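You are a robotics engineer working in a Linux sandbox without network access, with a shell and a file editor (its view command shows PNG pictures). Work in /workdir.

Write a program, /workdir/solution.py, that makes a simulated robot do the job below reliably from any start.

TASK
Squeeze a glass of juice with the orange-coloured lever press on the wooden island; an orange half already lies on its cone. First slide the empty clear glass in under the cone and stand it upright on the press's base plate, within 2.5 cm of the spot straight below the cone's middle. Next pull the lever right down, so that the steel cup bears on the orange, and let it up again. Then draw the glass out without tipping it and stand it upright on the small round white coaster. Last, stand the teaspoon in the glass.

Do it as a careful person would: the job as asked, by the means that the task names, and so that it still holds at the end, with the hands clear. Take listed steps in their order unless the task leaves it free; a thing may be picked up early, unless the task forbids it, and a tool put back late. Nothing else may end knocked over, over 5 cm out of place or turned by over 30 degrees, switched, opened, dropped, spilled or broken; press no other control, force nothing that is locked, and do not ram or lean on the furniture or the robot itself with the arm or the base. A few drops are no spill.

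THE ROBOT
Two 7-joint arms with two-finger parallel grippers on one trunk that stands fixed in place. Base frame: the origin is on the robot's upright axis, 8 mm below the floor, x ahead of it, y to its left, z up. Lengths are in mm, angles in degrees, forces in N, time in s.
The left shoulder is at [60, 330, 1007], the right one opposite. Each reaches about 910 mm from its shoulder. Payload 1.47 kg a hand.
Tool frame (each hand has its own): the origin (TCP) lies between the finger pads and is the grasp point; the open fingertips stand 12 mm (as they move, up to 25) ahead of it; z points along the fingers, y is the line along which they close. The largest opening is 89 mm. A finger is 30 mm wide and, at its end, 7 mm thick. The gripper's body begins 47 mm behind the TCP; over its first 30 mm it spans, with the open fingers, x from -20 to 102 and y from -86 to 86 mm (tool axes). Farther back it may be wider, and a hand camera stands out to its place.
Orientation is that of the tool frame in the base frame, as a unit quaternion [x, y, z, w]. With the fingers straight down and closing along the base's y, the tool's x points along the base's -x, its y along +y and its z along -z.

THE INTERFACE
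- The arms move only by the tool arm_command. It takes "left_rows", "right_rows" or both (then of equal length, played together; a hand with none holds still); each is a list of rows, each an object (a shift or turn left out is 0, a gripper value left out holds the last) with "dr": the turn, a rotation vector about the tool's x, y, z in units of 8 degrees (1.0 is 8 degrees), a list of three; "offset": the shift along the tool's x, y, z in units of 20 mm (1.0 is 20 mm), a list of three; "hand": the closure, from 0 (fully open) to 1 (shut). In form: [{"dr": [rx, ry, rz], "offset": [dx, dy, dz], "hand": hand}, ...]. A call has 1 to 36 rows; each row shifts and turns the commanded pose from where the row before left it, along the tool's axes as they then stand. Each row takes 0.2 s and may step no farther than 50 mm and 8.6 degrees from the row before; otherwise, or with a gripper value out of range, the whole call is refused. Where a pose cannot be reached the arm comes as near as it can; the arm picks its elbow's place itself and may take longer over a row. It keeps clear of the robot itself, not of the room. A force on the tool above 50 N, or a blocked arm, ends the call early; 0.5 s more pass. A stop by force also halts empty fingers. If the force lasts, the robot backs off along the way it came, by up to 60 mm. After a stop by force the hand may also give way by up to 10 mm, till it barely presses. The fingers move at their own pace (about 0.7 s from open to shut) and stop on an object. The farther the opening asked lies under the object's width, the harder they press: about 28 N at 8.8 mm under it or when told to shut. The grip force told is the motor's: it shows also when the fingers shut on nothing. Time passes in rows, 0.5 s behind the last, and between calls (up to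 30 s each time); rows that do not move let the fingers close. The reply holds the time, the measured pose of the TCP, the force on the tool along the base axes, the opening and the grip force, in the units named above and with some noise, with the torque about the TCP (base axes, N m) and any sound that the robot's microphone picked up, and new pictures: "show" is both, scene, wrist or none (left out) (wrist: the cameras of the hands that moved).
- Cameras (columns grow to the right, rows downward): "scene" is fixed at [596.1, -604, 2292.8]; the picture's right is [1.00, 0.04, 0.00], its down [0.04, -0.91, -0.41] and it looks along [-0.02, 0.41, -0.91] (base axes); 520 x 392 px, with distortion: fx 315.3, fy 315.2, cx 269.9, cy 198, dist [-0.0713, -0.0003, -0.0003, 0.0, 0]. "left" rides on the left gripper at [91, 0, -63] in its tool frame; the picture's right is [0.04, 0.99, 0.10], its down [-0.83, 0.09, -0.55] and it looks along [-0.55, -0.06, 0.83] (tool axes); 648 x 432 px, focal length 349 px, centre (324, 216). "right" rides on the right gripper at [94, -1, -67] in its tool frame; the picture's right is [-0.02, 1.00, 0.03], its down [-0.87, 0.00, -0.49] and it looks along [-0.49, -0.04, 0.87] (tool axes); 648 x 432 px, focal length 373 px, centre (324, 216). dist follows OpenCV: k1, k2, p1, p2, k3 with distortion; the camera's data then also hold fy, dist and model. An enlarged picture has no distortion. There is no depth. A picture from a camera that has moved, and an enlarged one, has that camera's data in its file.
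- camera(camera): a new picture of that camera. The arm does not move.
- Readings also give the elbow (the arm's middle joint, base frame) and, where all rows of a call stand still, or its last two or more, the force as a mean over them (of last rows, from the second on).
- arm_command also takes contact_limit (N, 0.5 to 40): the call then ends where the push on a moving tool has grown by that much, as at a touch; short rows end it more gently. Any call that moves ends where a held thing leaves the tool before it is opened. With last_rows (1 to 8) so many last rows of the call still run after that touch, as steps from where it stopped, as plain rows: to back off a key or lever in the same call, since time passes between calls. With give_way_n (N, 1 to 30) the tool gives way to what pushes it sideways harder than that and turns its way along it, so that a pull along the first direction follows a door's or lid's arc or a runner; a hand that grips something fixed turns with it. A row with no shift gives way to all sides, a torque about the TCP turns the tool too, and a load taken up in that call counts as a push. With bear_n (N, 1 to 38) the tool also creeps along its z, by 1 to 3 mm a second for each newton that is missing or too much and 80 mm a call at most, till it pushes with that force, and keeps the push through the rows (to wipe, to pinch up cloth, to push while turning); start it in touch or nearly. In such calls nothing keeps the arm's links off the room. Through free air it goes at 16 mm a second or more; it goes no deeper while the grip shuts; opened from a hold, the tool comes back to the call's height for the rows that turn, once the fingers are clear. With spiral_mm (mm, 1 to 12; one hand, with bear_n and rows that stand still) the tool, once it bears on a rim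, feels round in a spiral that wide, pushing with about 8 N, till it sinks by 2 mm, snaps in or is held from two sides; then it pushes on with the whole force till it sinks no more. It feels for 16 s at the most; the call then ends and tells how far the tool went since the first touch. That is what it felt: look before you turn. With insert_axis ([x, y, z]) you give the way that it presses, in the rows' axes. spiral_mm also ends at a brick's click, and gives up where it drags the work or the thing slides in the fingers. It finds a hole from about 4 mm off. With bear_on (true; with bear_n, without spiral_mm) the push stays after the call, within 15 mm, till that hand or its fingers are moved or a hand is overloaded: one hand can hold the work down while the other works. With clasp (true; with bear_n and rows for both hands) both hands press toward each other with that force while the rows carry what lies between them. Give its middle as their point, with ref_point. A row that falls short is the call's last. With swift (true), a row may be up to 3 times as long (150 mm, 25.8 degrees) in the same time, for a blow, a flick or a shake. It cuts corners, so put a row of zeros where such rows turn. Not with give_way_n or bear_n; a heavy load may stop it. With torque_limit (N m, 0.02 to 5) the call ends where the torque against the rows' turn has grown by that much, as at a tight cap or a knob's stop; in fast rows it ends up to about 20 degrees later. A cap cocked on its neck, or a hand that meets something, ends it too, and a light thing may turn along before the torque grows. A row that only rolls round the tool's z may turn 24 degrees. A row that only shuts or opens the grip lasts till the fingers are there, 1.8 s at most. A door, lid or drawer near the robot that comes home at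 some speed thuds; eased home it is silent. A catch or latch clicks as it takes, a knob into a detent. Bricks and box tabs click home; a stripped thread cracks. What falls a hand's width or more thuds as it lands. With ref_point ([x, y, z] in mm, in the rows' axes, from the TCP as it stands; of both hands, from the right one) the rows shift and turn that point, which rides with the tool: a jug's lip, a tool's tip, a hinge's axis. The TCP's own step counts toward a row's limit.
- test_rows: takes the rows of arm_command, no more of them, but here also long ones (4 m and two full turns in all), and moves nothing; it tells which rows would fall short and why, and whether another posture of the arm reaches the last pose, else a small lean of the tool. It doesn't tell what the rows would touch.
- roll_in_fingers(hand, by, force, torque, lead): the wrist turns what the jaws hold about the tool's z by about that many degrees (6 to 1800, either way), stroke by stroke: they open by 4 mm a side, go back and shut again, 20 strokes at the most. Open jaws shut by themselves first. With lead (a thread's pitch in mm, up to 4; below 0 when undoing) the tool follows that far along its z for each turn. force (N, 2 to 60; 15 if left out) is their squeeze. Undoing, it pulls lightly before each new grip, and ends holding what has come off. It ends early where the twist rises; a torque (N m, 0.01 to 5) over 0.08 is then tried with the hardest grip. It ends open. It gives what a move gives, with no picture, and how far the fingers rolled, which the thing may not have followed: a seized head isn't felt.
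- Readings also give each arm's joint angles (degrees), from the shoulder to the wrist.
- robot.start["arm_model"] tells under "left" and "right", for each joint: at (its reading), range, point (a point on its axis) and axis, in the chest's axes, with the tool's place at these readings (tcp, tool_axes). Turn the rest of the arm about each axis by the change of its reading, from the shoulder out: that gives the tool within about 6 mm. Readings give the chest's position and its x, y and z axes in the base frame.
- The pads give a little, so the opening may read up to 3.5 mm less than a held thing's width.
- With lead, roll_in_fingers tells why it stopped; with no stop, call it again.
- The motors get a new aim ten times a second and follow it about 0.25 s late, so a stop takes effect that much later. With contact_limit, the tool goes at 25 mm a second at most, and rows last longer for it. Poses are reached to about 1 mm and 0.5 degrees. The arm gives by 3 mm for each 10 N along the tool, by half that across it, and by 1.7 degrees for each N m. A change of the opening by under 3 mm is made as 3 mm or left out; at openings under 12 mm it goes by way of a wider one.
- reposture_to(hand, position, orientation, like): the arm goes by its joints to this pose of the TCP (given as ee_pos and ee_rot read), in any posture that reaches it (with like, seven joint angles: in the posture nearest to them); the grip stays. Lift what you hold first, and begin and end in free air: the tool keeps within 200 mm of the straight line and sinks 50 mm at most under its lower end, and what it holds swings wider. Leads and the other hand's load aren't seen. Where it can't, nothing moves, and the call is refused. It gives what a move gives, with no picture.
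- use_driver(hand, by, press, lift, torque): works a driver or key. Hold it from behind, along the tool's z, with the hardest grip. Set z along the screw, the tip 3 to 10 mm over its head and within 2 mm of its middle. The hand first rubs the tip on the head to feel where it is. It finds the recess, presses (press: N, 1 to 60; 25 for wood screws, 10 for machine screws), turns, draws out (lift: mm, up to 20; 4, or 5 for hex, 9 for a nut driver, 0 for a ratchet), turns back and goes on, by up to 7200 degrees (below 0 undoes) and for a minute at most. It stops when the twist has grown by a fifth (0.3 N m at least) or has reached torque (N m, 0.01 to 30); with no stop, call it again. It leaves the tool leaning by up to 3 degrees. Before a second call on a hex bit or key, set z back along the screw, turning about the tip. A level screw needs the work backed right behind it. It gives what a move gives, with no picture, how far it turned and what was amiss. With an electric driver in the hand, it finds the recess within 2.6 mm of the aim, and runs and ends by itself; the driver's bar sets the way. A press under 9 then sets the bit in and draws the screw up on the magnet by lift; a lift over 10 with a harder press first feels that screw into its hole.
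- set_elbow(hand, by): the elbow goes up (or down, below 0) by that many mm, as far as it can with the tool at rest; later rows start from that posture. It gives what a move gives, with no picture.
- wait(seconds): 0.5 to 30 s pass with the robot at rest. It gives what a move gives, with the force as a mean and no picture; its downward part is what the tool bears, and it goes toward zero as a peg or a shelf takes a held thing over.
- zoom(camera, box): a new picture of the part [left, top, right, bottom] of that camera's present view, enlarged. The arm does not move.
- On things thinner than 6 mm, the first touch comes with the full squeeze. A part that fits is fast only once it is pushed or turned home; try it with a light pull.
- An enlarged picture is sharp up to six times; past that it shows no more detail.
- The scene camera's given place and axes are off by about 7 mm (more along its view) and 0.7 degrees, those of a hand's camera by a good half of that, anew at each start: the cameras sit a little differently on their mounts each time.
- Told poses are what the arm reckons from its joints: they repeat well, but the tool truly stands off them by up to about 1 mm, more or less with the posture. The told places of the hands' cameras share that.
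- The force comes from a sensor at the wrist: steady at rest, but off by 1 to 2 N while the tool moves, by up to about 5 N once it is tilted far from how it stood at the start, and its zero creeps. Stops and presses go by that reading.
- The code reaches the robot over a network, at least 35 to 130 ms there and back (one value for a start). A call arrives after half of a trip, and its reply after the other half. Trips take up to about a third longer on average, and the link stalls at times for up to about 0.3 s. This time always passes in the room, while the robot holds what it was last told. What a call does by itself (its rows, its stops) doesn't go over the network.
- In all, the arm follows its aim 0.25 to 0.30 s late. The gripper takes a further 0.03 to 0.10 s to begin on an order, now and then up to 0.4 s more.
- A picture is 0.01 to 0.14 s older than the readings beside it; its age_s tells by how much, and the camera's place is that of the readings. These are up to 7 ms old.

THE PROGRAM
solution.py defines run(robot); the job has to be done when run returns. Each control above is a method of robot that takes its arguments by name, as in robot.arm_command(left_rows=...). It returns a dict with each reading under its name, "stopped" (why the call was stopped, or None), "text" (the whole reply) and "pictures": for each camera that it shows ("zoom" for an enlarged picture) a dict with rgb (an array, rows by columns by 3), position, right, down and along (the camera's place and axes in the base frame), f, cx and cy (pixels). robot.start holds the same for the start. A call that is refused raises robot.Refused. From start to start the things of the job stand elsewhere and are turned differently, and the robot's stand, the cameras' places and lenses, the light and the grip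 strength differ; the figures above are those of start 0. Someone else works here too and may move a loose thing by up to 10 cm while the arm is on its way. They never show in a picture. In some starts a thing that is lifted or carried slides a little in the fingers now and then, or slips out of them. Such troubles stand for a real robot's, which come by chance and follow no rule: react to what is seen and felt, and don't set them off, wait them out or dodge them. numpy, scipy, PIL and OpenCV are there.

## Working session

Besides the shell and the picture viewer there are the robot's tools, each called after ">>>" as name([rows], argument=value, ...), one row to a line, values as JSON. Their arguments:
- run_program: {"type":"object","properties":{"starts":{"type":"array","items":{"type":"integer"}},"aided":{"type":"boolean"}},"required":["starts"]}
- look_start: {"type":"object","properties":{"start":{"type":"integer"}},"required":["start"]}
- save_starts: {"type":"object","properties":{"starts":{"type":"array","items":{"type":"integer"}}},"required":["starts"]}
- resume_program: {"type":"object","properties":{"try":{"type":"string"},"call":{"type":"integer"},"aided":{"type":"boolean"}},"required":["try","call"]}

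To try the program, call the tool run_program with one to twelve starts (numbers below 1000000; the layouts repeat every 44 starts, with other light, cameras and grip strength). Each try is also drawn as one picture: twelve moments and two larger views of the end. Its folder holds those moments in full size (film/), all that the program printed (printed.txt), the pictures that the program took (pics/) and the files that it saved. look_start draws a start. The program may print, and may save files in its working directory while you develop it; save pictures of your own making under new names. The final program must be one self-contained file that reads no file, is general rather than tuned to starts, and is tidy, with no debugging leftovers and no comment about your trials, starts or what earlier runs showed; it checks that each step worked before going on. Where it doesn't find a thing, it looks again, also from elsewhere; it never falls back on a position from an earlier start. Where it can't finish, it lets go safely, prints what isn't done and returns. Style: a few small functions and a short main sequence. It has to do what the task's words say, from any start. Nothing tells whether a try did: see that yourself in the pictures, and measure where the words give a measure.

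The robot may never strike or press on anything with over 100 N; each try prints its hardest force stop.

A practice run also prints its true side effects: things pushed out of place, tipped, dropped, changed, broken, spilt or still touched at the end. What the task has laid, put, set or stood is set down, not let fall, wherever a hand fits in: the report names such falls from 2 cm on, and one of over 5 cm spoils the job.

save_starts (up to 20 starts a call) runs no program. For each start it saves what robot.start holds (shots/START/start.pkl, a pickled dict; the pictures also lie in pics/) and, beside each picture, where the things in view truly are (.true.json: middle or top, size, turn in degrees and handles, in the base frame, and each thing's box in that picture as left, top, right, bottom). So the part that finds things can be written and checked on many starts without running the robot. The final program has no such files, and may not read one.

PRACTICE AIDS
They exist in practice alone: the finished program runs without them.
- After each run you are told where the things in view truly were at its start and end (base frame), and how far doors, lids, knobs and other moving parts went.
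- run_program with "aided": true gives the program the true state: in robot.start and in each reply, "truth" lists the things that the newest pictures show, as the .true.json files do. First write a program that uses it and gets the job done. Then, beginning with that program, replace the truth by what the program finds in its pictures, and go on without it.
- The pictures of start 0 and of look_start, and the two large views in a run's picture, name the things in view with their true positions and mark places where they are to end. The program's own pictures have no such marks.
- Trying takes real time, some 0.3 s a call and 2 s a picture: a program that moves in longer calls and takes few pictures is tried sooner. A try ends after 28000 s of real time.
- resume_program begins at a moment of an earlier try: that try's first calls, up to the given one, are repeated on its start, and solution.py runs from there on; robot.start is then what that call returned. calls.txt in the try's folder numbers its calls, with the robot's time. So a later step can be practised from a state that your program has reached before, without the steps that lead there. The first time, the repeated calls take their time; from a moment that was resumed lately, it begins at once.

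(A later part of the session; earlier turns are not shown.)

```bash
    """The tool's pose in the lever's frame. While the lever goes lightly, the hand may swivel on the round grip."""
    swivel = min(angle / LEVER_FREE, 1.0) * u[:, 4:6] ** 3
    around, rise = 90 + 130 * u[:, 0] + 100 * swivel[:, 0], np.clip(15 + 45 * u[:, 1] + 90 * swivel[:, 1], -30, 75)
    return pose_of((205 + 20 * u[:, 2:3]) * UP, pointing(around, -rise) @ turn(2, 180.0 * (u[:, 3] > 0.5)))


def lever_motion(cell):
    """Take the lever by its grip, lead it right down and up again, and draw back."""
    def motion(arm, u):
        angles, holding = np.linspace(0, LEVER_TRAVEL, 6), {"skip": ["lever"], "opening": 30.0}
        holds = np.array([lever_hold(u, angle) for angle in angles])
        arc = list(cell.press @ lever_frame(angles)[:, None] @ holds)
        gap = to_rod(placed(holds, HAND_BALLS[:, :3]), 0 * UP, LEVER_LENGTH * UP) - HAND_BALLS[:, 3] - 13
        by_friction, slant = 1 - holds[-1, :, 1, 1] ** 2, holds[[0, -1], :, 2, 2]
        cost = 6 * by_friction + (slant ** 2).sum(axis=0) + 4 * norm(u[:, 4:6] ** 3) + 0.3 * (u[:, 2] - 0.6) ** 2
        legs = {"standoff": (shifted(arc[0], -90), {}), "take": (arc[0], {"skip": ["lever"]}),
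                **{i: (pose, holding) for i, pose in enumerate(arc[1:] + arc[-2::-1])},
                "clear": (shifted(arc[0], -90), {"skip": ["lever"]})}
        return legs, np.where(gap.min(axis=(0, 2)) > 4, cost, np.inf)
    return motion


def pinch(tilt, flip):
    """The tool's pose in the frame of a point on the table, when the tilted fingertips pinch there."""
    axes = turn(1, 180.0 + tilt)
    corner = np.stack([-11.5 * np.clip(tilt / 12.0, -1, 1), 0 * tilt, FINGER_TIP - 3.5 + 0 * tilt], axis=-1)
    position = -rotated(axes, corner)
    position[..., 2] = 3.5 + 11.5 * np.abs(axes[..., 2, 0]) - (FINGER_TIP - 3.5) * axes[..., 2, 2]
    return pose_of(position, axes @ turn(2, 180.0 * flip))


def spoon_motion(cell):
    """Pinch the end of the spoon's handle, turn the bowl down, lower it into the glass and draw back."""
    def motion(arm, u):
        tilt, lean, half = 12 * u[:, 0] ** 3, 18 * u[:, 2], cell.spoon_length / 2
        hold = pose_of([half - 13.0, 0, 0], np.eye(3)) @ pinch(tilt, u[:, 1] > 0)
        take, axes = cell.spoon @ hold, turn(2, 180 * u[:, 3]) @ turn(1, lean - 90.0)
        tip = cell.glass + GLASS_FLOOR * UP - at_height(40 * axes[..., 0] + 4 * axes[..., 2], 0.0)
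        leave = pose_of(tip + half * axes[..., 0], axes) @ hold
        raised, over = shifted(take, up=150), shifted(leave, up=105)
        spin = Rotation.from_matrix(transposed(raised[:, :3, :3]) @ over[:, :3, :3]).as_rotvec()
        midway = raised[:, :3, :3] @ Rotation.from_rotvec(spin / 2).as_matrix()
        via = pose_of(at_height((raised + over)[:, :2, 3] / 2 + 100 * u[:, 4:6] ** 3, over[:, 2, 3]),
                      turn(2, 90 * u[:, 6] ** 3) @ midway)
        narrow, holding = {"opening": 40.0}, {"opening": 12.0}
        inside = {"opening": 30.0, "skip": ["glass"]}
        legs = {"above": (shifted(take, up=90), narrow), "near": (shifted(take, up=35), narrow),
                "take": (take, narrow), "raised": (raised, narrow), "via": (via, holding), "over": (over, holding),
                "leave": (leave, inside), "back": (shifted(leave, -80, 25), inside),
                "clear": (shifted(leave, -110, 70), inside)}
        return legs, (tilt / 8) ** 2 + (lean / 25) ** 2 + over_the_edge(cell, via)
    return motion


def fetch_motion(cell, spot):
    """Pinch the spoon's handle with a leaning hand and lay the spoon down on a spot."""
    def motion(arm, u):
        tilt, skew = 58 * u[:, 0], 30 * u[:, 2]
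        hold, narrow = pose_of([20.0, 0, 0], turn(2, skew)) @ pinch(tilt, u[:, 1] > 0), {"opening": 45.0}
        take, leave = cell.spoon @ hold, pose_of(spot, cell.spoon[:3, :3]) @ hold
        legs = {"above": (shifted(take, -70, 30), narrow), "near": (shifted(take, up=25), narrow),
                "take": (take, narrow), "raised": (shifted(take, up=18), narrow),
                "over": (shifted(leave, up=18), narrow), "leave": (leave, narrow),
                "clear": (shifted(leave, -40, 60), narrow)}
        return legs, (tilt / 45) ** 2 + (skew / 15) ** 2
    return motion
E
cat > dev/p_cell.py <<'E'


# ---------------------------------------------------------------- the workplace

class Cell:
    """The robot and what it knows of the table and the things on it."""

    def __init__(self, robot):
        self.robot, readings = robot, dict(robot.start)
        self.arms = [Arm(robot, name, readings) for name in ("left", "right")]
        self.scene, self.scene_error = Picture.of(readings["pictures"]["scene"]), np.zeros(3)
        self.table, self.touched, self.measured = USUAL_TABLE_HEIGHT, False, False
        self.press = self.edge = self.clutter = self.glass = self.coaster = self.spoon = self.spoon_length = None
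        self.squeezed = self.spoon_in_glass = False

    @property
    def spot(self):
        """The spot on the press's plate below the cone."""
        return self.press[:3, 3] + PLATE_TOP * UP

    def depth(self, points):
        """How far points lie behind the table's near edge."""
        return (points - self.edge[:3, 3]) @ self.edge[:3, 0]

    def to_plate(self, points):
        return to_plate(((points - self.spot) @ self.press[:3, :3])[..., :2])

    def to_clutter(self, points):
        """How far points are, seen from above, from the things that have no part in the job."""
        if self.clutter is None:
            return np.zeros(points.shape[:-1])
        cells = np.clip((points[..., :2] + MAP_RADIUS) / MAP_PITCH + 0.5, 0, len(self.clutter) - 1).astype(int)
        return self.clutter[cells[..., 1], cells[..., 0]]

    def to_spoon(self, points):
        return to_rod(points, *placed(self.spoon, [[-55, 0, 0], [55, 0, 0]])) - 12

    def ground(self, point):
        """Where a thing would stand below this point: on the plate, the coaster or the table."""
        on_coaster = self.coaster is not None and apart(point, self.coaster) < 50
        return at_height(point, self.table + (PLATE_TOP if self.to_plate(point) < 0 else COASTER_TOP * on_coaster))

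    def free_spots(self, wish, room, count=5):
        """Spots on the table with this much room round them, those nearest to the wished one first."""
        spots = raster(at_height(wish, self.table), 500, 15.0).reshape(-1, 3)
        gaps = [self.to_clutter(spots), self.to_plate(spots), self.to_spoon(spots), self.depth(spots) - 15,
                apart(spots, self.glass) - 35, apart(spots, self.coaster) - 52]
        spots, chosen = spots[np.min(gaps, axis=0) > room], []
        while len(spots) and len(chosen) < count:
            chosen.append(spots[np.argmin(apart(spots, wish))])
            spots = spots[apart(spots, chosen[-1]) > 60]
        return chosen

    def hand_picture(self, arm):
        picture = Picture.of(self.robot.camera(camera=arm.name)["pictures"][arm.name])
        return replace(picture, eye=picture.eye + arm.pose[:3, :3] @ arm.camera_error)

    def close_up(self, middle, radius, height=90.0):
        """An enlarged scene picture of the surroundings of a point; the whole picture if the point is outside."""
        pixels = self.scene.pixels(middle + np.vstack([ring(radius, 0.0), ring(radius, height)]))
        box = np.clip([pixels.min(axis=0) - 5, pixels.max(axis=0) + 5], 0, self.scene.size).astype(int)
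        if (box[1] - box[0]).min() < 20:
            return self.scene
        picture = Picture.of(self.robot.zoom(camera="scene", box=box.ravel().tolist())["pictures"]["zoom"])
        return replace(picture, eye=picture.eye + self.scene_error)

    def from_scene(self, kind, near, radius=MOVED, heading=None):
        """Look for a thing near a point in an enlarged scene picture."""
        height = LEVER_LENGTH + PIVOT[2] if kind is PRESS else 90.0
        return best_sighting(self.close_up(near, radius + kind.extent, height), kind, near, radius, heading)

    def confirmed(self, kind, candidates):
        """The best of the most promising candidates at a closer look, or None."""
        found, tried = [], []
        for candidate in sorted(candidates, key=lambda sighting: -sighting.score):
            if candidate.score > 0.12 and len(tried) < 3 and all(apart(candidate.place, p) > 60 for p in tried):
                tried.append(candidate.place)
                found.append(self.from_scene(kind, candidate.place, 50.0))
        return max(filter(None, found), key=lambda sighting: sighting.score, default=None)

    def patches(self):
        """The middles of patches that cover the table within reach."""
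        middles = at_height(placed(self.edge, [[x, y, 0] for x in (130, 370) for y in range(-960, 961, 240)]), self.table)
        return [m for m in middles if min(apart(m, arm.shoulder) for arm in self.arms) < 950]

    def search(self, kind, near, close_ups):
        """Find a thing: where it was, else anywhere on the table, else with the hands' cameras."""
        found = near is not None and self.from_scene(kind, near)
        if not found:
            close_ups[:] = close_ups or [(middle, self.close_up(middle, 220.0)) for middle in self.patches()]
            found = self.confirmed(kind, [sighting for middle, picture in close_ups for sighting in
                                          sightings(picture, kind, middle, 175.0, where=lambda p: self.depth(p) > 5)])
        for middle in sorted(self.patches(), key=lambda m: apart(m, self.spot if near is None else near)):
            move = not found and plan(self, view_motion(middle, 450.0))
            if move:
                move.arm.go(*move.way, step=48)
                found = best_sighting(self.hand_picture(move.arm), kind, middle, 200.0)
                self.park()
        if not found:
            raise Trouble(f"the {kind.name} is nowhere to be seen")
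        return found

    def place_press(self, sighting):
        self.press = sighting.pose @ pose_of(at_height(-PLATE_MIDDLE, 0.0), np.eye(3))

    def watch_press(self):
        """See whether the press still stands where it did, and follow it if it doesn't."""
        middle = placed(self.press, [at_height(PLATE_MIDDLE, 0.0)])[0]
        found = self.from_scene(PRESS, middle, heading=heading_of(self.press[:3, 0]))
        if found and (apart(found.place, middle) > 8 or norm(found.pose[:3, 0] - self.press[:3, 0]) > 0.06):
            note("PRESS MOVED", found.place - middle)  #DEV
            self.place_press(found)
            self.measured = False

    def find_press(self):
        middle = np.array([600.0, 0.0, self.table])
        found = self.confirmed(PRESS, sightings(self.scene, PRESS, middle, 800.0, count=25))
        if found:
            self.place_press(found)

    def park(self):
        """Take the arms to the robot's sides, out of the scene camera's way."""
        for arm in self.arms:
            if norm((arm.pose - arm.tool(arm.parked))[:3, 3]) < 20:
                continue
            if self.press is None:
                arm.move(*arm.tool(np.linspace(arm.joints, arm.parked, 6)), contact_limit=10)
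                continue
            cost, _, way = best_way(self, arm, park_motion, np.zeros((1, 8)), arm.parked[None], 300)
            move = None if np.isfinite(cost) else plan(self, park_motion, [arm])
            if np.isfinite(cost) or move:
                arm.move(*(move.way if move else way), step=48)
            note("park", arm.name, "%.1f" % cost, (arm.joints - arm.parked).round())  #DEV

    def map_clutter(self, view, places):
        """Map what is on the table apart from the job's things, and from what they and the arms hide."""
        seen = np.isfinite(view.rgb[..., 0])
        taken = ~bare_wood(view, self.press) & (self.depth(places) > np.where(seen, 25, 150))
        near = taken & seen & (self.depth(places) < 650)
        points = places[near]
        rays = view.eye - points
        gaps = [room_distance(self, points + rays * height / rays[:, 2:], ["clutter"]) for height in range(0, 620, 25)]
        for arm in self.arms:
            gaps += [norm(np.cross(centre - points, rays)) / norm(rays) - radius - 15
                     for centre, radius in zip(*arm.balls(arm.joints))]
        if self.spoon is not None:
            gaps += [apart(points, self.coaster) - 50, self.to_spoon(points)]
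        taken[near] = np.min(gaps, axis=0) > 25
        blobs, _ = ndimage.label(ndimage.binary_opening(ndimage.binary_closing(taken), iterations=2))
        taken = (blobs > 0) & (np.bincount(blobs.ravel())[blobs] > 60)
        self.clutter = MAP_PITCH * ndimage.distance_transform_edt(~taken)
        draw_map(self, view, taken)  #DEV

    def survey(self):
        """With the arms out of the way, see where everything is."""
        if self.press is None:
            self.find_press()
        self.park()
        scene = Picture.of(self.robot.camera(camera="scene")["pictures"]["scene"])
        self.scene = replace(scene, eye=scene.eye + self.scene_error)
        if self.press is None:
            self.find_press()
        if self.press is None:
            raise Trouble("the press is nowhere to be seen")
        self.watch_press()
        view = self.scene.from_above(self.table * UP, MAP_RADIUS, MAP_PITCH)
        places, close_ups = raster(self.table * UP, MAP_RADIUS, MAP_PITCH), []
        self.edge = table_edge(view, places, self.press)
        if self.glass is None or apart(self.glass, self.spot) > 70:
            self.glass = self.ground(self.search(GLASS, self.glass, close_ups).place)
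        near = None if self.coaster is None else at_height(self.coaster, self.table)
        self.coaster = self.search(COASTER, near, close_ups).place + COASTER_TOP * UP
        if not self.spoon_in_glass:
            self.place_spoon(self.search(SPOON, None if self.spoon is None else self.ground(self.spoon[:3, 3]), close_ups))
        self.map_clutter(view, places)

    def place_spoon(self, sighting):
        self.spoon, self.spoon_length = sighting.pose, sighting.size * np.ptp(SPOON.outline[:, 0])
E
cat > dev/p_job.py <<'E'


# ---------------------------------------------------------------- the job

def calibrate_hand_cameras(cell):
    for arm in cell.arms:
        first, picture = Picture.of(cell.robot.start["pictures"][arm.name]), cell.hand_picture(arm)
        error, contrast = camera_error(replace(picture, rgb=np.maximum(first.rgb, picture.rgb)), arm.pose)
        note("camera", arm.name, error, "%.2f" % contrast)  #DEV
        if contrast > 0.15:
            arm.camera_error += error


def touch_table(cell):
    """Find the table's height with the fingertips."""
    calibrate_hand_cameras(cell)
    shoulder = min((arm.shoulder for arm in cell.arms), key=lambda point: apart(point, cell.coaster))
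    wish = shoulder + max(400, 80 - cell.depth(shoulder)) * cell.edge[:3, 0]
    move = begin(cell, map(touch_motion, cell.free_spots(wish, 55)), "touch the table")
    move.arm.open_to(PINCH_OPENING)
    move.go("near")
    if not move.arm.lower(70):
        raise Trouble("the fingers don't find the table")
    cell.table, cell.touched = move.arm.pose[2, 3] - FINGER_TIP, True
    cell.press[2, 3] = cell.glass[2] = cell.table
    note("table", cell.table, move.arm.force)  #DEV
    move.go("above")
    move.arm.open_to(OPEN)


def measure_press(cell):
    """Measure the press's place with a hand's camera, and correct the scene camera by it."""
    if not cell.touched:
        touch_table(cell)
        cell.park()
    heading, near = heading_of(cell.press[:3, 0]), cell.press[:3, 3]
    afar = cell.from_scene(PRESS, near, heading=heading)
    move = begin(cell, [view_motion(near + 20 * UP, distance, heading + 90) for distance in (400, 500)], "see the press")
    close = best_sighting(cell.hand_picture(move.arm), PRESS, near, MOVED, heading)
    if not close:
        raise Trouble("the hand's camera doesn't see the press")
    if afar and not cell.scene_error.any() and apart(close.place, afar.place) < 60:
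        cell.scene_error = close.place - afar.place
    cell.place_press(close)
    cell.measured = True
    note("press", cell.press[:3, 3], heading_of(cell.press[:3, 0]).round(1), "scene error", cell.scene_error)  #DEV


def see_glass(cell, arm):
    """Find the glass anew with a hand's camera or from the scene; returns how far off it was."""
    picture, before = cell.hand_picture(arm), cell.glass
    found = best_sighting(picture, GLASS, before, MOVED)
    if found and cell.ground(found.place)[2] != before[2]:
        found = best_sighting(picture, GLASS, cell.ground(found.place), 60.0)
    found = found or cell.from_scene(GLASS, before)
    cell.glass = cell.ground(found.place) if found else None
    if not found:
        raise Trouble("the glass is not where it was")
    return apart(cell.glass, before)


def see_coaster(cell, arm):
    near = at_height(cell.coaster, cell.table)
    found = best_sighting(cell.hand_picture(arm), COASTER, near, MOVED) or cell.from_scene(COASTER, near)
    if found:
        cell.coaster = found.place + COASTER_TOP * UP


def see_spoon(cell, arm):
    """Find the spoon anew with a hand's camera or from the scene; returns how far off it was."""
    before = cell.spoon
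    found = best_sighting(cell.hand_picture(arm), SPOON, before[:3, 3], MOVED) or cell.from_scene(SPOON, before[:3, 3])
    if not found:
        raise Trouble("the spoon is not where it was")
    cell.place_spoon(found)
    return norm(placed(cell.spoon - before, SPOON.outline)).max()


def close_in(move, see):
    """Go up to a thing, looking again until it is just where the hand expects it."""
    see(move.cell, move.arm)
    for _ in range(4):
        move.adjust("near")
        move.go("near", step=20)
        if see(move.cell, move.arm) < 6:
            return
    raise Trouble("the thing to take doesn't stay in its place")


def carry_glass(cell, goal, check_goal):
    """Carry the glass to goal(); where no arm reaches both places, put it down between the arms."""
    between_arms = [lambda spot=spot: spot for spot in cell.free_spots(cell.edge[:3, 3] + 130 * cell.edge[:3, 0], 60)]
    move = begin(cell, [glass_motion(cell, place) for place in [goal] + between_arms], "carry the glass")
    arm = move.arm
    close_in(move, see_glass)
    move.go("take", step=12)
    try:
        arm.grip(*GLASS_WIDTHS)
        move.go("lifted", step=8)
        move.trail.clear()
        move.go("out", "via", step=12, swing=4)
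        for leg in ("entry", "over"):
            check_goal(arm)
            move.adjust("entry", settled=1)
            move.go("entry", leg, step=5, swing=2, contact_limit=8)
    except Trouble:
        if arm.holds(*GLASS_WIDTHS):
            arm.move(*move.trail[::-1], step=12, swing=4)
        raise
    finally:
        set_glass_down(cell, arm)
    check_goal(arm)


def set_glass_down(cell, arm):
    """Lower the glass until it stands, let go, draw back and see where it is."""
    cell.glass = cell.ground(shifted(arm.pose, GRIP_AHEAD)[:3, 3])
    if arm.holds(*GLASS_WIDTHS):
        touched = arm.lower(arm.pose[2, 3] - cell.glass[2] - GRIP_HEIGHT + 7)
        note("   down", touched, arm.pose[2, 3] - cell.glass[2] - GRIP_HEIGHT, arm.force)  #DEV
    arm.open_to(OPEN)
    arm.move(shifted(arm.aim, -75, 3), shifted(arm.aim, -130, 60), step=20)
    see_glass(cell, arm)


def put_glass_under_cone(cell):
    carry_glass(cell, lambda: cell.spot, lambda arm: cell.watch_press())


def put_glass_on_coaster(cell):
    carry_glass(cell, lambda: cell.coaster, lambda arm: see_coaster(cell, arm))


def squeeze(cell):
    """Pull the lever right down on the orange and lead it up again."""
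    move = begin(cell, [lever_motion(cell)], "work the lever")
    arm = move.arm

    def arc(*angles):
        return [cell.press @ lever_frame(angle) @ lever_hold(move.choice, angle) for angle in angles]

    def pulled():
        _, y, z = placed(np.linalg.inv(cell.press @ lever_frame(0)), [arm.pose[:3, 3]])[0]
        return np.degrees(np.arctan2(-y, z))

    cell.watch_press()
    move.adjust("standoff")
    move.go("standoff", "take", step=15)
    try:
        arm.grip(20, 36)
        arm.go(*arc(*np.linspace(0, LEVER_FREE, 18)), step=15, swing=5)
        arm.rest()
        idle = arm.force
        note("   free", pulled(), idle, arm.readings[arm.name + "_moment"], arm.opening)  #DEV
        for angle in np.arange(LEVER_FREE + 4, LEVER_TRAVEL + 7, 1.5):
            arm.go(*arc(angle), step=3)
            arm.rest()
            push = (arm.force - idle) @ (cell.press @ lever_frame(angle))[:3, 1]
            note("   lever", angle, "%.1f" % pulled(), "push %.1f" % push, arm.force - idle, arm.opening)  #DEV
            if push > LEVER_PUSH or norm(arm.force) > 44:
                break
        arm.rest(1.5)
        cell.squeezed = pulled() > LEVER_TRAVEL - 5 and push > 10
    finally:
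        arm.move(*arc(*np.linspace(max(pulled(), 0), 0, 22)), step=15, swing=5)
        arm.open_to(OPEN)
        move.go("clear", step=20)


def pinch_spoon(move):
    """Feel the table on both sides of the spoon's handle and pinch the handle just above it."""
    arm = move.arm
    close_in(move, see_spoon)
    arm.open_to(PINCH_OPENING)
    arm.go(shifted(move.pose("take"), up=8), step=15)
    arm.lower(16)
    note("   touch", arm.pose[2, 3] - move.pose("take")[2, 3], arm.force)  #DEV
    arm.go(shifted(arm.aim, up=3))
    arm.grip(*SPOON_WIDTHS)


def lay_spoon_down(move, leg):
    arm = move.arm
    if arm.holds(*SPOON_WIDTHS):
        arm.move(*move.trail[:0:-1], shifted(move.pose(leg), up=12), step=15, swing=5)
        arm.lower(15)
    arm.open_to(PINCH_OPENING)
    arm.move(shifted(arm.aim, -40, 50), step=20)


def fetch_spoon(cell):
    """Bring a spoon that lies too far away for the fingers to stand upright nearer."""
    middle = cell.spoon[:3, 3]
    shoulder = min((arm.shoulder for arm in cell.arms), key=lambda point: apart(point, middle))
    wish = middle + (shoulder - middle) * (1 - 480 / apart(shoulder, middle))
    move = begin(cell, [fetch_motion(cell, spot) for spot in cell.free_spots(wish, 55)], "reach the spoon")
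    try:
        pinch_spoon(move)
        move.go("raised", "over", step=12)
    finally:
        move.trail.clear()
        lay_spoon_down(move, "leave")


def put_spoon_in_glass(cell):
    move = plan(cell, spoon_motion(cell))
    if not move:
        return fetch_spoon(cell)
    arm = move.arm
    arm.go(*move.way, step=48)
    try:
        pinch_spoon(move)
        move.trail.clear()
        move.go("raised", "via", step=15, swing=5)
        found = cell.from_scene(GLASS, cell.glass)
        if found and apart(found.place, cell.glass) > 12:
            raise Trouble("the glass has been moved")
        move.go("over", step=15, swing=5)
        cell.hand_picture(arm)  #DEV
        stands = arm.lower(110) and abs(arm.pose[2, 3] - move.pose("leave")[2, 3]) < 15
        note("   in", stands, arm.pose[2, 3] - move.pose("leave")[2, 3], arm.force, arm.opening)  #DEV
        if not stands or not arm.holds(*SPOON_WIDTHS):
            raise Trouble("the spoon didn't reach the glass's floor")
    except Trouble:
        move.trail += [move.pose("over")] * (len(move.trail) == 3)
        lay_spoon_down(move, "take")
        raise
    arm.open_to(30)
    cell.spoon_in_glass = True
    move.go("back", "clear", step=15)
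    arm.open_to(OPEN)
    see_glass(cell, arm)


def remaining(cell):
    """The steps that are still to do, each with the words for it."""
    def glass_at(place):
        return cell.glass is not None and apart(cell.glass, place) < 17

    if not cell.measured and not cell.squeezed:
        yield measure_press, "measuring the press's place"
    if not cell.squeezed and not glass_at(cell.measured and cell.spot):
        yield put_glass_under_cone, "standing the glass under the cone"
    if not cell.squeezed:
        yield squeeze, "squeezing the orange"
    if not cell.squeezed or not glass_at(cell.coaster):
        yield put_glass_on_coaster, "standing the glass on the coaster"
    if not cell.spoon_in_glass:
        yield put_spoon_in_glass, "standing the spoon in the glass"


def run(robot):
    cell = Cell(robot)
    for _ in range(ATTEMPTS):
        try:
            cell.survey()
            step, _ = next(remaining(cell), (None, None))
            if step is None:
                print("The job is done.")
                return
            note("STEP", step.__name__, robot.wait(seconds=0.5)["time_s"])  #DEV
            step(cell)
        except (Trouble, robot.Refused) as trouble:
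            print("Looking again:", trouble)
            note("TROUBLE", trouble)  #DEV
        for arm in cell.arms:
            if arm.opening < OPEN - 3:
                arm.open_to(OPEN)
    cell.park()
    print("Not done:", ", ".join(words for _, words in remaining(cell)))
E
cat > dev/p_dev.py <<'E'


import time as _time
np.set_printoptions(precision=1, suppress=True, linewidth=170)
_N = [0]
def note(*a):
    with open("log.txt", "a") as f: print(*[round(float(x), 1) if isinstance(x, (float, np.floating)) else x for x in a], file=f)
def draw_map(cell, view, taken):
    im = np.nan_to_num(view.rgb); im[taken & ~ndimage.binary_erosion(taken)] = [0, 255, 255]
    im[np.abs(cell.depth(raster(cell.table * UP, MAP_RADIUS, MAP_PITCH))) < 3] = [255, 0, 255]
    _N[0] += 1; cv2.imwrite("map%d.png" % _N[0], im[::-1, 220:, ::-1].clip(0, 255).astype(np.uint8))
E
python3 - <<'E'
s=open('/workdir/dev/p_head.py').read()
s=s.replace('import dataclass\n','import dataclass, replace\n').replace('import cached_property\n','import cached_property\nfrom typing import Callable\n')
s=s.replace('FINGER_TIP = 23.0\n','''OPEN, PINCH_OPENING, FINGER_TIP = 89.0, 36.0, 24.0
CAMERA_PLACE, CAMERA_DIP = np.array([90.0, 0.0, -65.0]), 30.0
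''')
s=s.replace('LEVER_REST, LEVER_TRAVEL = 8.4, 85.0','''LEVER_LENGTH, LEVER_REST, LEVER_FREE, LEVER_TRAVEL = 240.0, 8.4, 68.0, 85.0
LEVER_PUSH = 34.0''')
s=s.replace('CLUTTER_HEIGHT = 125.0','''GLASS_WIDTHS, SPOON_WIDTHS = (50, 74), (4, 20)
USUAL_TABLE_HEIGHT, CLUTTER_HEIGHT = 900.0, 125.0
MAP_RADIUS, MAP_PITCH = 1300.0, 5.0
MOVED = 135.0
TOO_NEAR = 100.0
ATTEMPTS = 16''')
open('/workdir/dev/p_head.py','w').write(s)
s=open('/workdir/dev/p_geom.py').read()
s=s.replace('''def turn(''','''def apart(a, b):
    """Distance as seen from above."""
    return norm((a - b)[..., :2])


def turn(''')
open('/workdir/dev/p_geom.py','w').write(s)
s=open('/workdir/dev/p_arm.py').read()
s=s.replace('''        self.home, self.aim = self.pose, self.pose
''','''        self.aim, self.camera_error = self.pose, np.zeros(3)
        self.parked = self.joints
        self.parked[0] = np.clip(self.parked[0] + 75 * np.sign(self.shoulder[1]), -155, 155)
''')
s=s.replace('''    def open_to(self, width):
        self.send([{"hand": float(np.clip(1 - width / 89.0, 0, 1))}, {}])
''','''    def go(self, *goals, **options):
        stop = self.move(*goals, **options)
        if stop:
            raise Trouble(f"the {self.name} arm stopped: {stop}")

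    def lower(self, distance):
        """Go down gently, by this much at most; returns whether something was touched."""
        return bool(self.move(shifted(self.aim, up=-distance), step=2 if distance < 80 else 4, contact_limit=3))

    def open_to(self, width):
        self.send([{"hand": float(np.clip(1 - width / OPEN, 0, 1))}, {}])

    def holds(self, least, most):
        return least < self.opening < most and self.readings[self.name + "_finger_force"] > 8

    def grip(self, least, most):
        """Shut the fingers on something of a width between these two."""
        self.open_to(0)
        note("   grip", self.opening, self.readings[self.name + "_finger_force"], self.force)  #DEV
        if not self.holds(least, most):
            raise Trouble(f"the {self.name} hand got no proper grip")
''').replace('opening=89.0','opening=OPEN')
s=s.replace('''        self.readings.update(reply)
''','''        self.readings.update(reply)
        _x = [l for l in reply["text"].split("\\n") if l and not l.startswith(("left_", "right_", "chest", "time", "left joints", "right joints"))]  #DEV
        if _x or reply["stopped"]: note("      >", reply["time_s"], reply["stopped"], _x)  #DEV
''')
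open('/workdir/dev/p_arm.py','w').write(s)
s=open('/workdir/dev/p_see.py').read()
s=s.replace('''    score: float

''','''    score: float

    @property
    def place(self):
        return self.pose[:3, 3]

''',1)
s=s.replace('    likeness: object\n','    likeness: Callable = None\n    least_score: float = 0.0\n')
s=s.replace('like_press)','like_press, 0.28)').replace('False, None)','False)').replace('like_glass)','like_glass, 0.3)').replace('like_coaster)','like_coaster, 0.4)').replace('like_spoon)','like_spoon, 0.36)')
s=s.replace('heading=None, count=6):','heading=None, count=6, where=lambda places: True):').replace('np.where(norm(places - near) < radius,','np.where((norm(places - near) < radius) & where(places),')
s=s.replace('''def bare_wood''','''def best_sighting(picture, kind, near, radius, heading=None):
    """The best match near a point if it is good enough, else None."""
    best = max(sightings(picture, kind, near, radius, heading), key=lambda sighting: sighting.score, default=None)
    note("      see", kind.name, "hand" if norm(picture.eye - near) < 700 else "scene", *([best.place, "off", (best.place - near)[:2], "h %.1f size %.3f score %.2f/%.2f" % (heading_of(best.pose[:3, 0]), best.size, best.score, best.raw)] if best else [None]))  #DEV
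    return best if best and best.score > kind.least_score else None


def bare_wood''')
open('/workdir/dev/p_see.py','w').write(s)
s=open('/workdir/dev/data.py').read()
s=s.replace("'head geom arm plan motion pic see'","'head dev geom arm plan motion pic see cell job'").replace("np.set_printoptions","note=lambda *a:print(*a)\nnp.set_printoptions",1)
open('/workdir/dev/data.py','w').write(s)
E
cat > build.sh <<'E'
#!/bin/bash
cd /workdir/dev
if [ "$1" = final ]; then cat p_head.py p_geom.py p_arm.py p_plan.py p_motion.py p_pic.py p_see.py p_cell.py p_job.py | grep -v '#DEV' > ../solution.py
else cat p_head.py p_dev.py p_geom.py p_arm.py p_plan.py p_motion.py p_pic.py p_see.py p_cell.py p_job.py > ../solution.py; fi
python3 -m py_compile ../solution.py && wc -l ../solution.py
E
chmod +x build.sh; ./build.sh
cat > dev/offline.py <<'E'
exec(open('/workdir/dev/data.py').read())
cv2.setNumThreads(1); os.chdir('/tmp')
note=lambda *a:print(*[str(x).replace('_motion','') for x in a[(a[0]=='plan'):(6 if a[1:2]==('lever_motion',) else 4)]],end='; ') if a[0]!='park' or a[2]=='inf' else 0
class R: pass
def sim(arm,*poses,**k):
    q=arm.joints[None]
    for g in poses:
        for p in between(arm.tool(q),g[None],15,4): q=arm.stepped(q,p)
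    arm.readings[arm.name+'_joint angles']=q[0]*arm.signs; t=arm.tool(q[0]); arm.aim=t
    arm.readings[arm.name+'_ee_pos']=t[:3,3]; arm.readings[arm.name+'_ee_rot']=Rotation.from_matrix(t[:3,:3]).as_quat()
Arm.move=sim
def make(n):
    r=R(); r.start=start(n); c=Cell(r); t=T(n)
    c.table,c.press,c.glass,c.coaster,c.spoon_length=t.table,t.press,t.glass,t.coaster,t.spoon_length; c.spoon=pose_of(t.spoon_mid,t.spoon[:3,:3])
    mid=placed(t.press,[[0,20,0]])[0]; s=max(sightings(c.scene,PRESS,mid,60,heading_of(t.press[:3,0]),2),key=lambda s:s.score); c.scene.eye+=mid-s.place
    view=c.scene.from_above(c.table*UP,MAP_RADIUS,MAP_PITCH); places=raster(c.table*UP,MAP_RADIUS,MAP_PITCH)
    c.edge=table_edge(view,places,c.press); c.map_clutter(view,places); return c
def do(c,ms):
    try: m=begin(c,ms,'')
    except Trouble: print('FAIL!!',end=' ');return
    legs=m.motion(m.arm,m.choice)[0]; sim(m.arm,*[p[0] for p,_ in legs.values()]); return m
def carry(c,goal):
    for k in range(3):
        m=do(c,[glass_motion(c,lambda s=s:s) for s in [goal]+c.free_spots(c.edge[:3,3]+130*c.edge[:3,0],60)])
        if not m: break
        c.glass=c.ground(shifted(m.pose('leave'),GRIP_AHEAD)[:3,3]); c.park()
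        if apart(c.glass,goal)<10: return
    c.glass=goal
if __name__=='__main__':
  for n in map(int,sys.argv[1:]):
    t0=time.time(); c=make(n);print(n,end=': '); c.park()
    sh=min((a.shoulder for a in c.arms),key=lambda p:apart(p,c.coaster))
    do(c,map(touch_motion,c.free_spots(sh+max(400,80-c.depth(sh))*c.edge[:3,0],55))); c.park()
    do(c,[view_motion(c.press[:3,3]+20*UP,d,heading_of(c.press[:3,0])+90) for d in (400,500)]); c.park()
    carry(c,c.spot); do(c,[lever_motion(c)]); c.park(); carry(c,c.coaster)
    for k in range(3):
        m=plan(c,spoon_motion(c))
        if m: break
        mid=c.spoon[:3,3]; sh=min((a.shoulder for a in c.arms),key=lambda p:apart(p,mid))
        m=do(c,[fetch_motion(c,s) for s in c.free_spots(mid+(sh-mid)*(1-480/apart(sh,mid)),55)])
        if not m: break
        c.spoon=m.pose('leave')@np.linalg.inv(m.pose('take'))@c.spoon; c.park()
    print('%.0fs'%(time.time()-t0),flush=True)
E
export OMP_NUM_THREADS=1; timeout 560 python3 dev/offline.py 0 5 14 23 11 2 3 > /tmp/o1 2>&1 & timeout 560 python3 dev/offline.py 27 18 19 29 30 12 15 >/tmp/o2 2>&1; wait; cat /tmp/o1 /tmp/o2
```

```text
1346 ../solution.py
0: touch right 0.6; view right 0.7; glass right 2.8; lever left 2.8 400 [-0.61, -0.13, 0.27, -0.93, -0.43, -0.41]; glass right 2.4; spoon right 1.7; 10s
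5: touch right 0.5; view right 0.6; glass right 3.3; lever right 4.8 400 [-0.4, -0.13, 0.84, 0.78, -0.64, -0.35]; glass right 3.8; spoon right 2.0; 8s
14: touch right 0.5; view right 0.6; glass right 3.0; lever right 6.9 400 [-0.32, -0.25, 0.83, -0.15, -0.82, 0.4]; glass right 3.1; spoon right 1.8; 8s
23: touch right 0.5; view right 0.6; glass right 2.9; lever right 4.3 400 [-0.43, -0.25, 0.78, 0.96, -0.71, 0.38]; glass right 2.9; spoon right 1.9; 9s
11: touch right 0.8; view left 0.7; glass left 3.1; lever left 5.5 400 [-0.53, -0.13, 0.63, -0.44, -0.19, 0.05]; NOPLAN glass; glass left 3.8; glass right 2.0; spoon right 2.1; 10s
2: touch right 0.7; view left 0.7; glass left 2.8; lever left 3.5 400 [-0.74, 0.19, 0.75, -0.47, -0.24, 0.22]; glass left 3.8; NOPLAN spoon; fetch left 1.6; spoon right 1.8; 10s
3: touch right 0.6; view right 0.8; glass right 2.6; lever left 3.3 400 [-0.8, 0.32, 0.61, -0.75, -0.14, -0.4]; glass right 2.3; NOPLAN spoon; fetch right 3.4; spoon right 3.2; 11s
27: touch right 2.0; view left 0.9; glass left 3.0; lever left 4.0 400 [-0.61, -0.48, -0.16, -0.12, -0.58, -0.05]; NOPLAN glass; glass left 3.0; glass right 2.6; NOPLAN spoon; NOPLAN fetch; NOPLAN fetch; NOPLAN fetch; NOPLAN fetch; NOPLAN fetch; FAIL!! 12s
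18: touch right 0.7; view left 0.8; glass right 2.8; lever left 4.2 400 [-0.73, 0.25, 0.54, -0.07, -0.37, -0.13]; glass right 2.8; NOPLAN spoon; fetch right 3.6; spoon right 1.9; 11s
19: touch right 1.2; view right 0.6; glass right 2.8; lever right 4.8 400 [-0.59, 0.03, 0.12, -0.1, -0.29, -0.49]; glass right 2.5; NOPLAN spoon; fetch right 6.6; spoon right 1.9; 9s
29: touch right 1.3; view right 0.9; glass right 3.1; lever left 3.2 400 [-0.75, 0.02, 0.31, 0.38, 0.2, -0.28]; glass right 2.7; NOPLAN spoon; NOPLAN fetch; NOPLAN fetch; NOPLAN fetch; NOPLAN fetch; NOPLAN fetch; FAIL!! 11s
30: NOPLAN touch; touch right 0.8; view right 0.9; glass right 3.2; lever left 3.4 400 [-0.86, -0.21, 0.69, 0.15, -0.24, 0.06]; glass right 2.7; NOPLAN spoon; fetch right 1.1; spoon right 2.2; 11s
12: touch right 1.0; view right 0.7; glass right 3.1; lever right 7.3 400 [-0.48, 0.0, 0.81, -0.39, -0.82, -0.12]; glass right 4.0; spoon right 2.1; 8s
15: touch right 0.4; view right 0.6; glass right 2.6; lever right 4.8 400 [-0.62, 0.03, 0.07, -0.11, -0.51, -0.31]; glass right 2.3; spoon right 2.5; 8s
```

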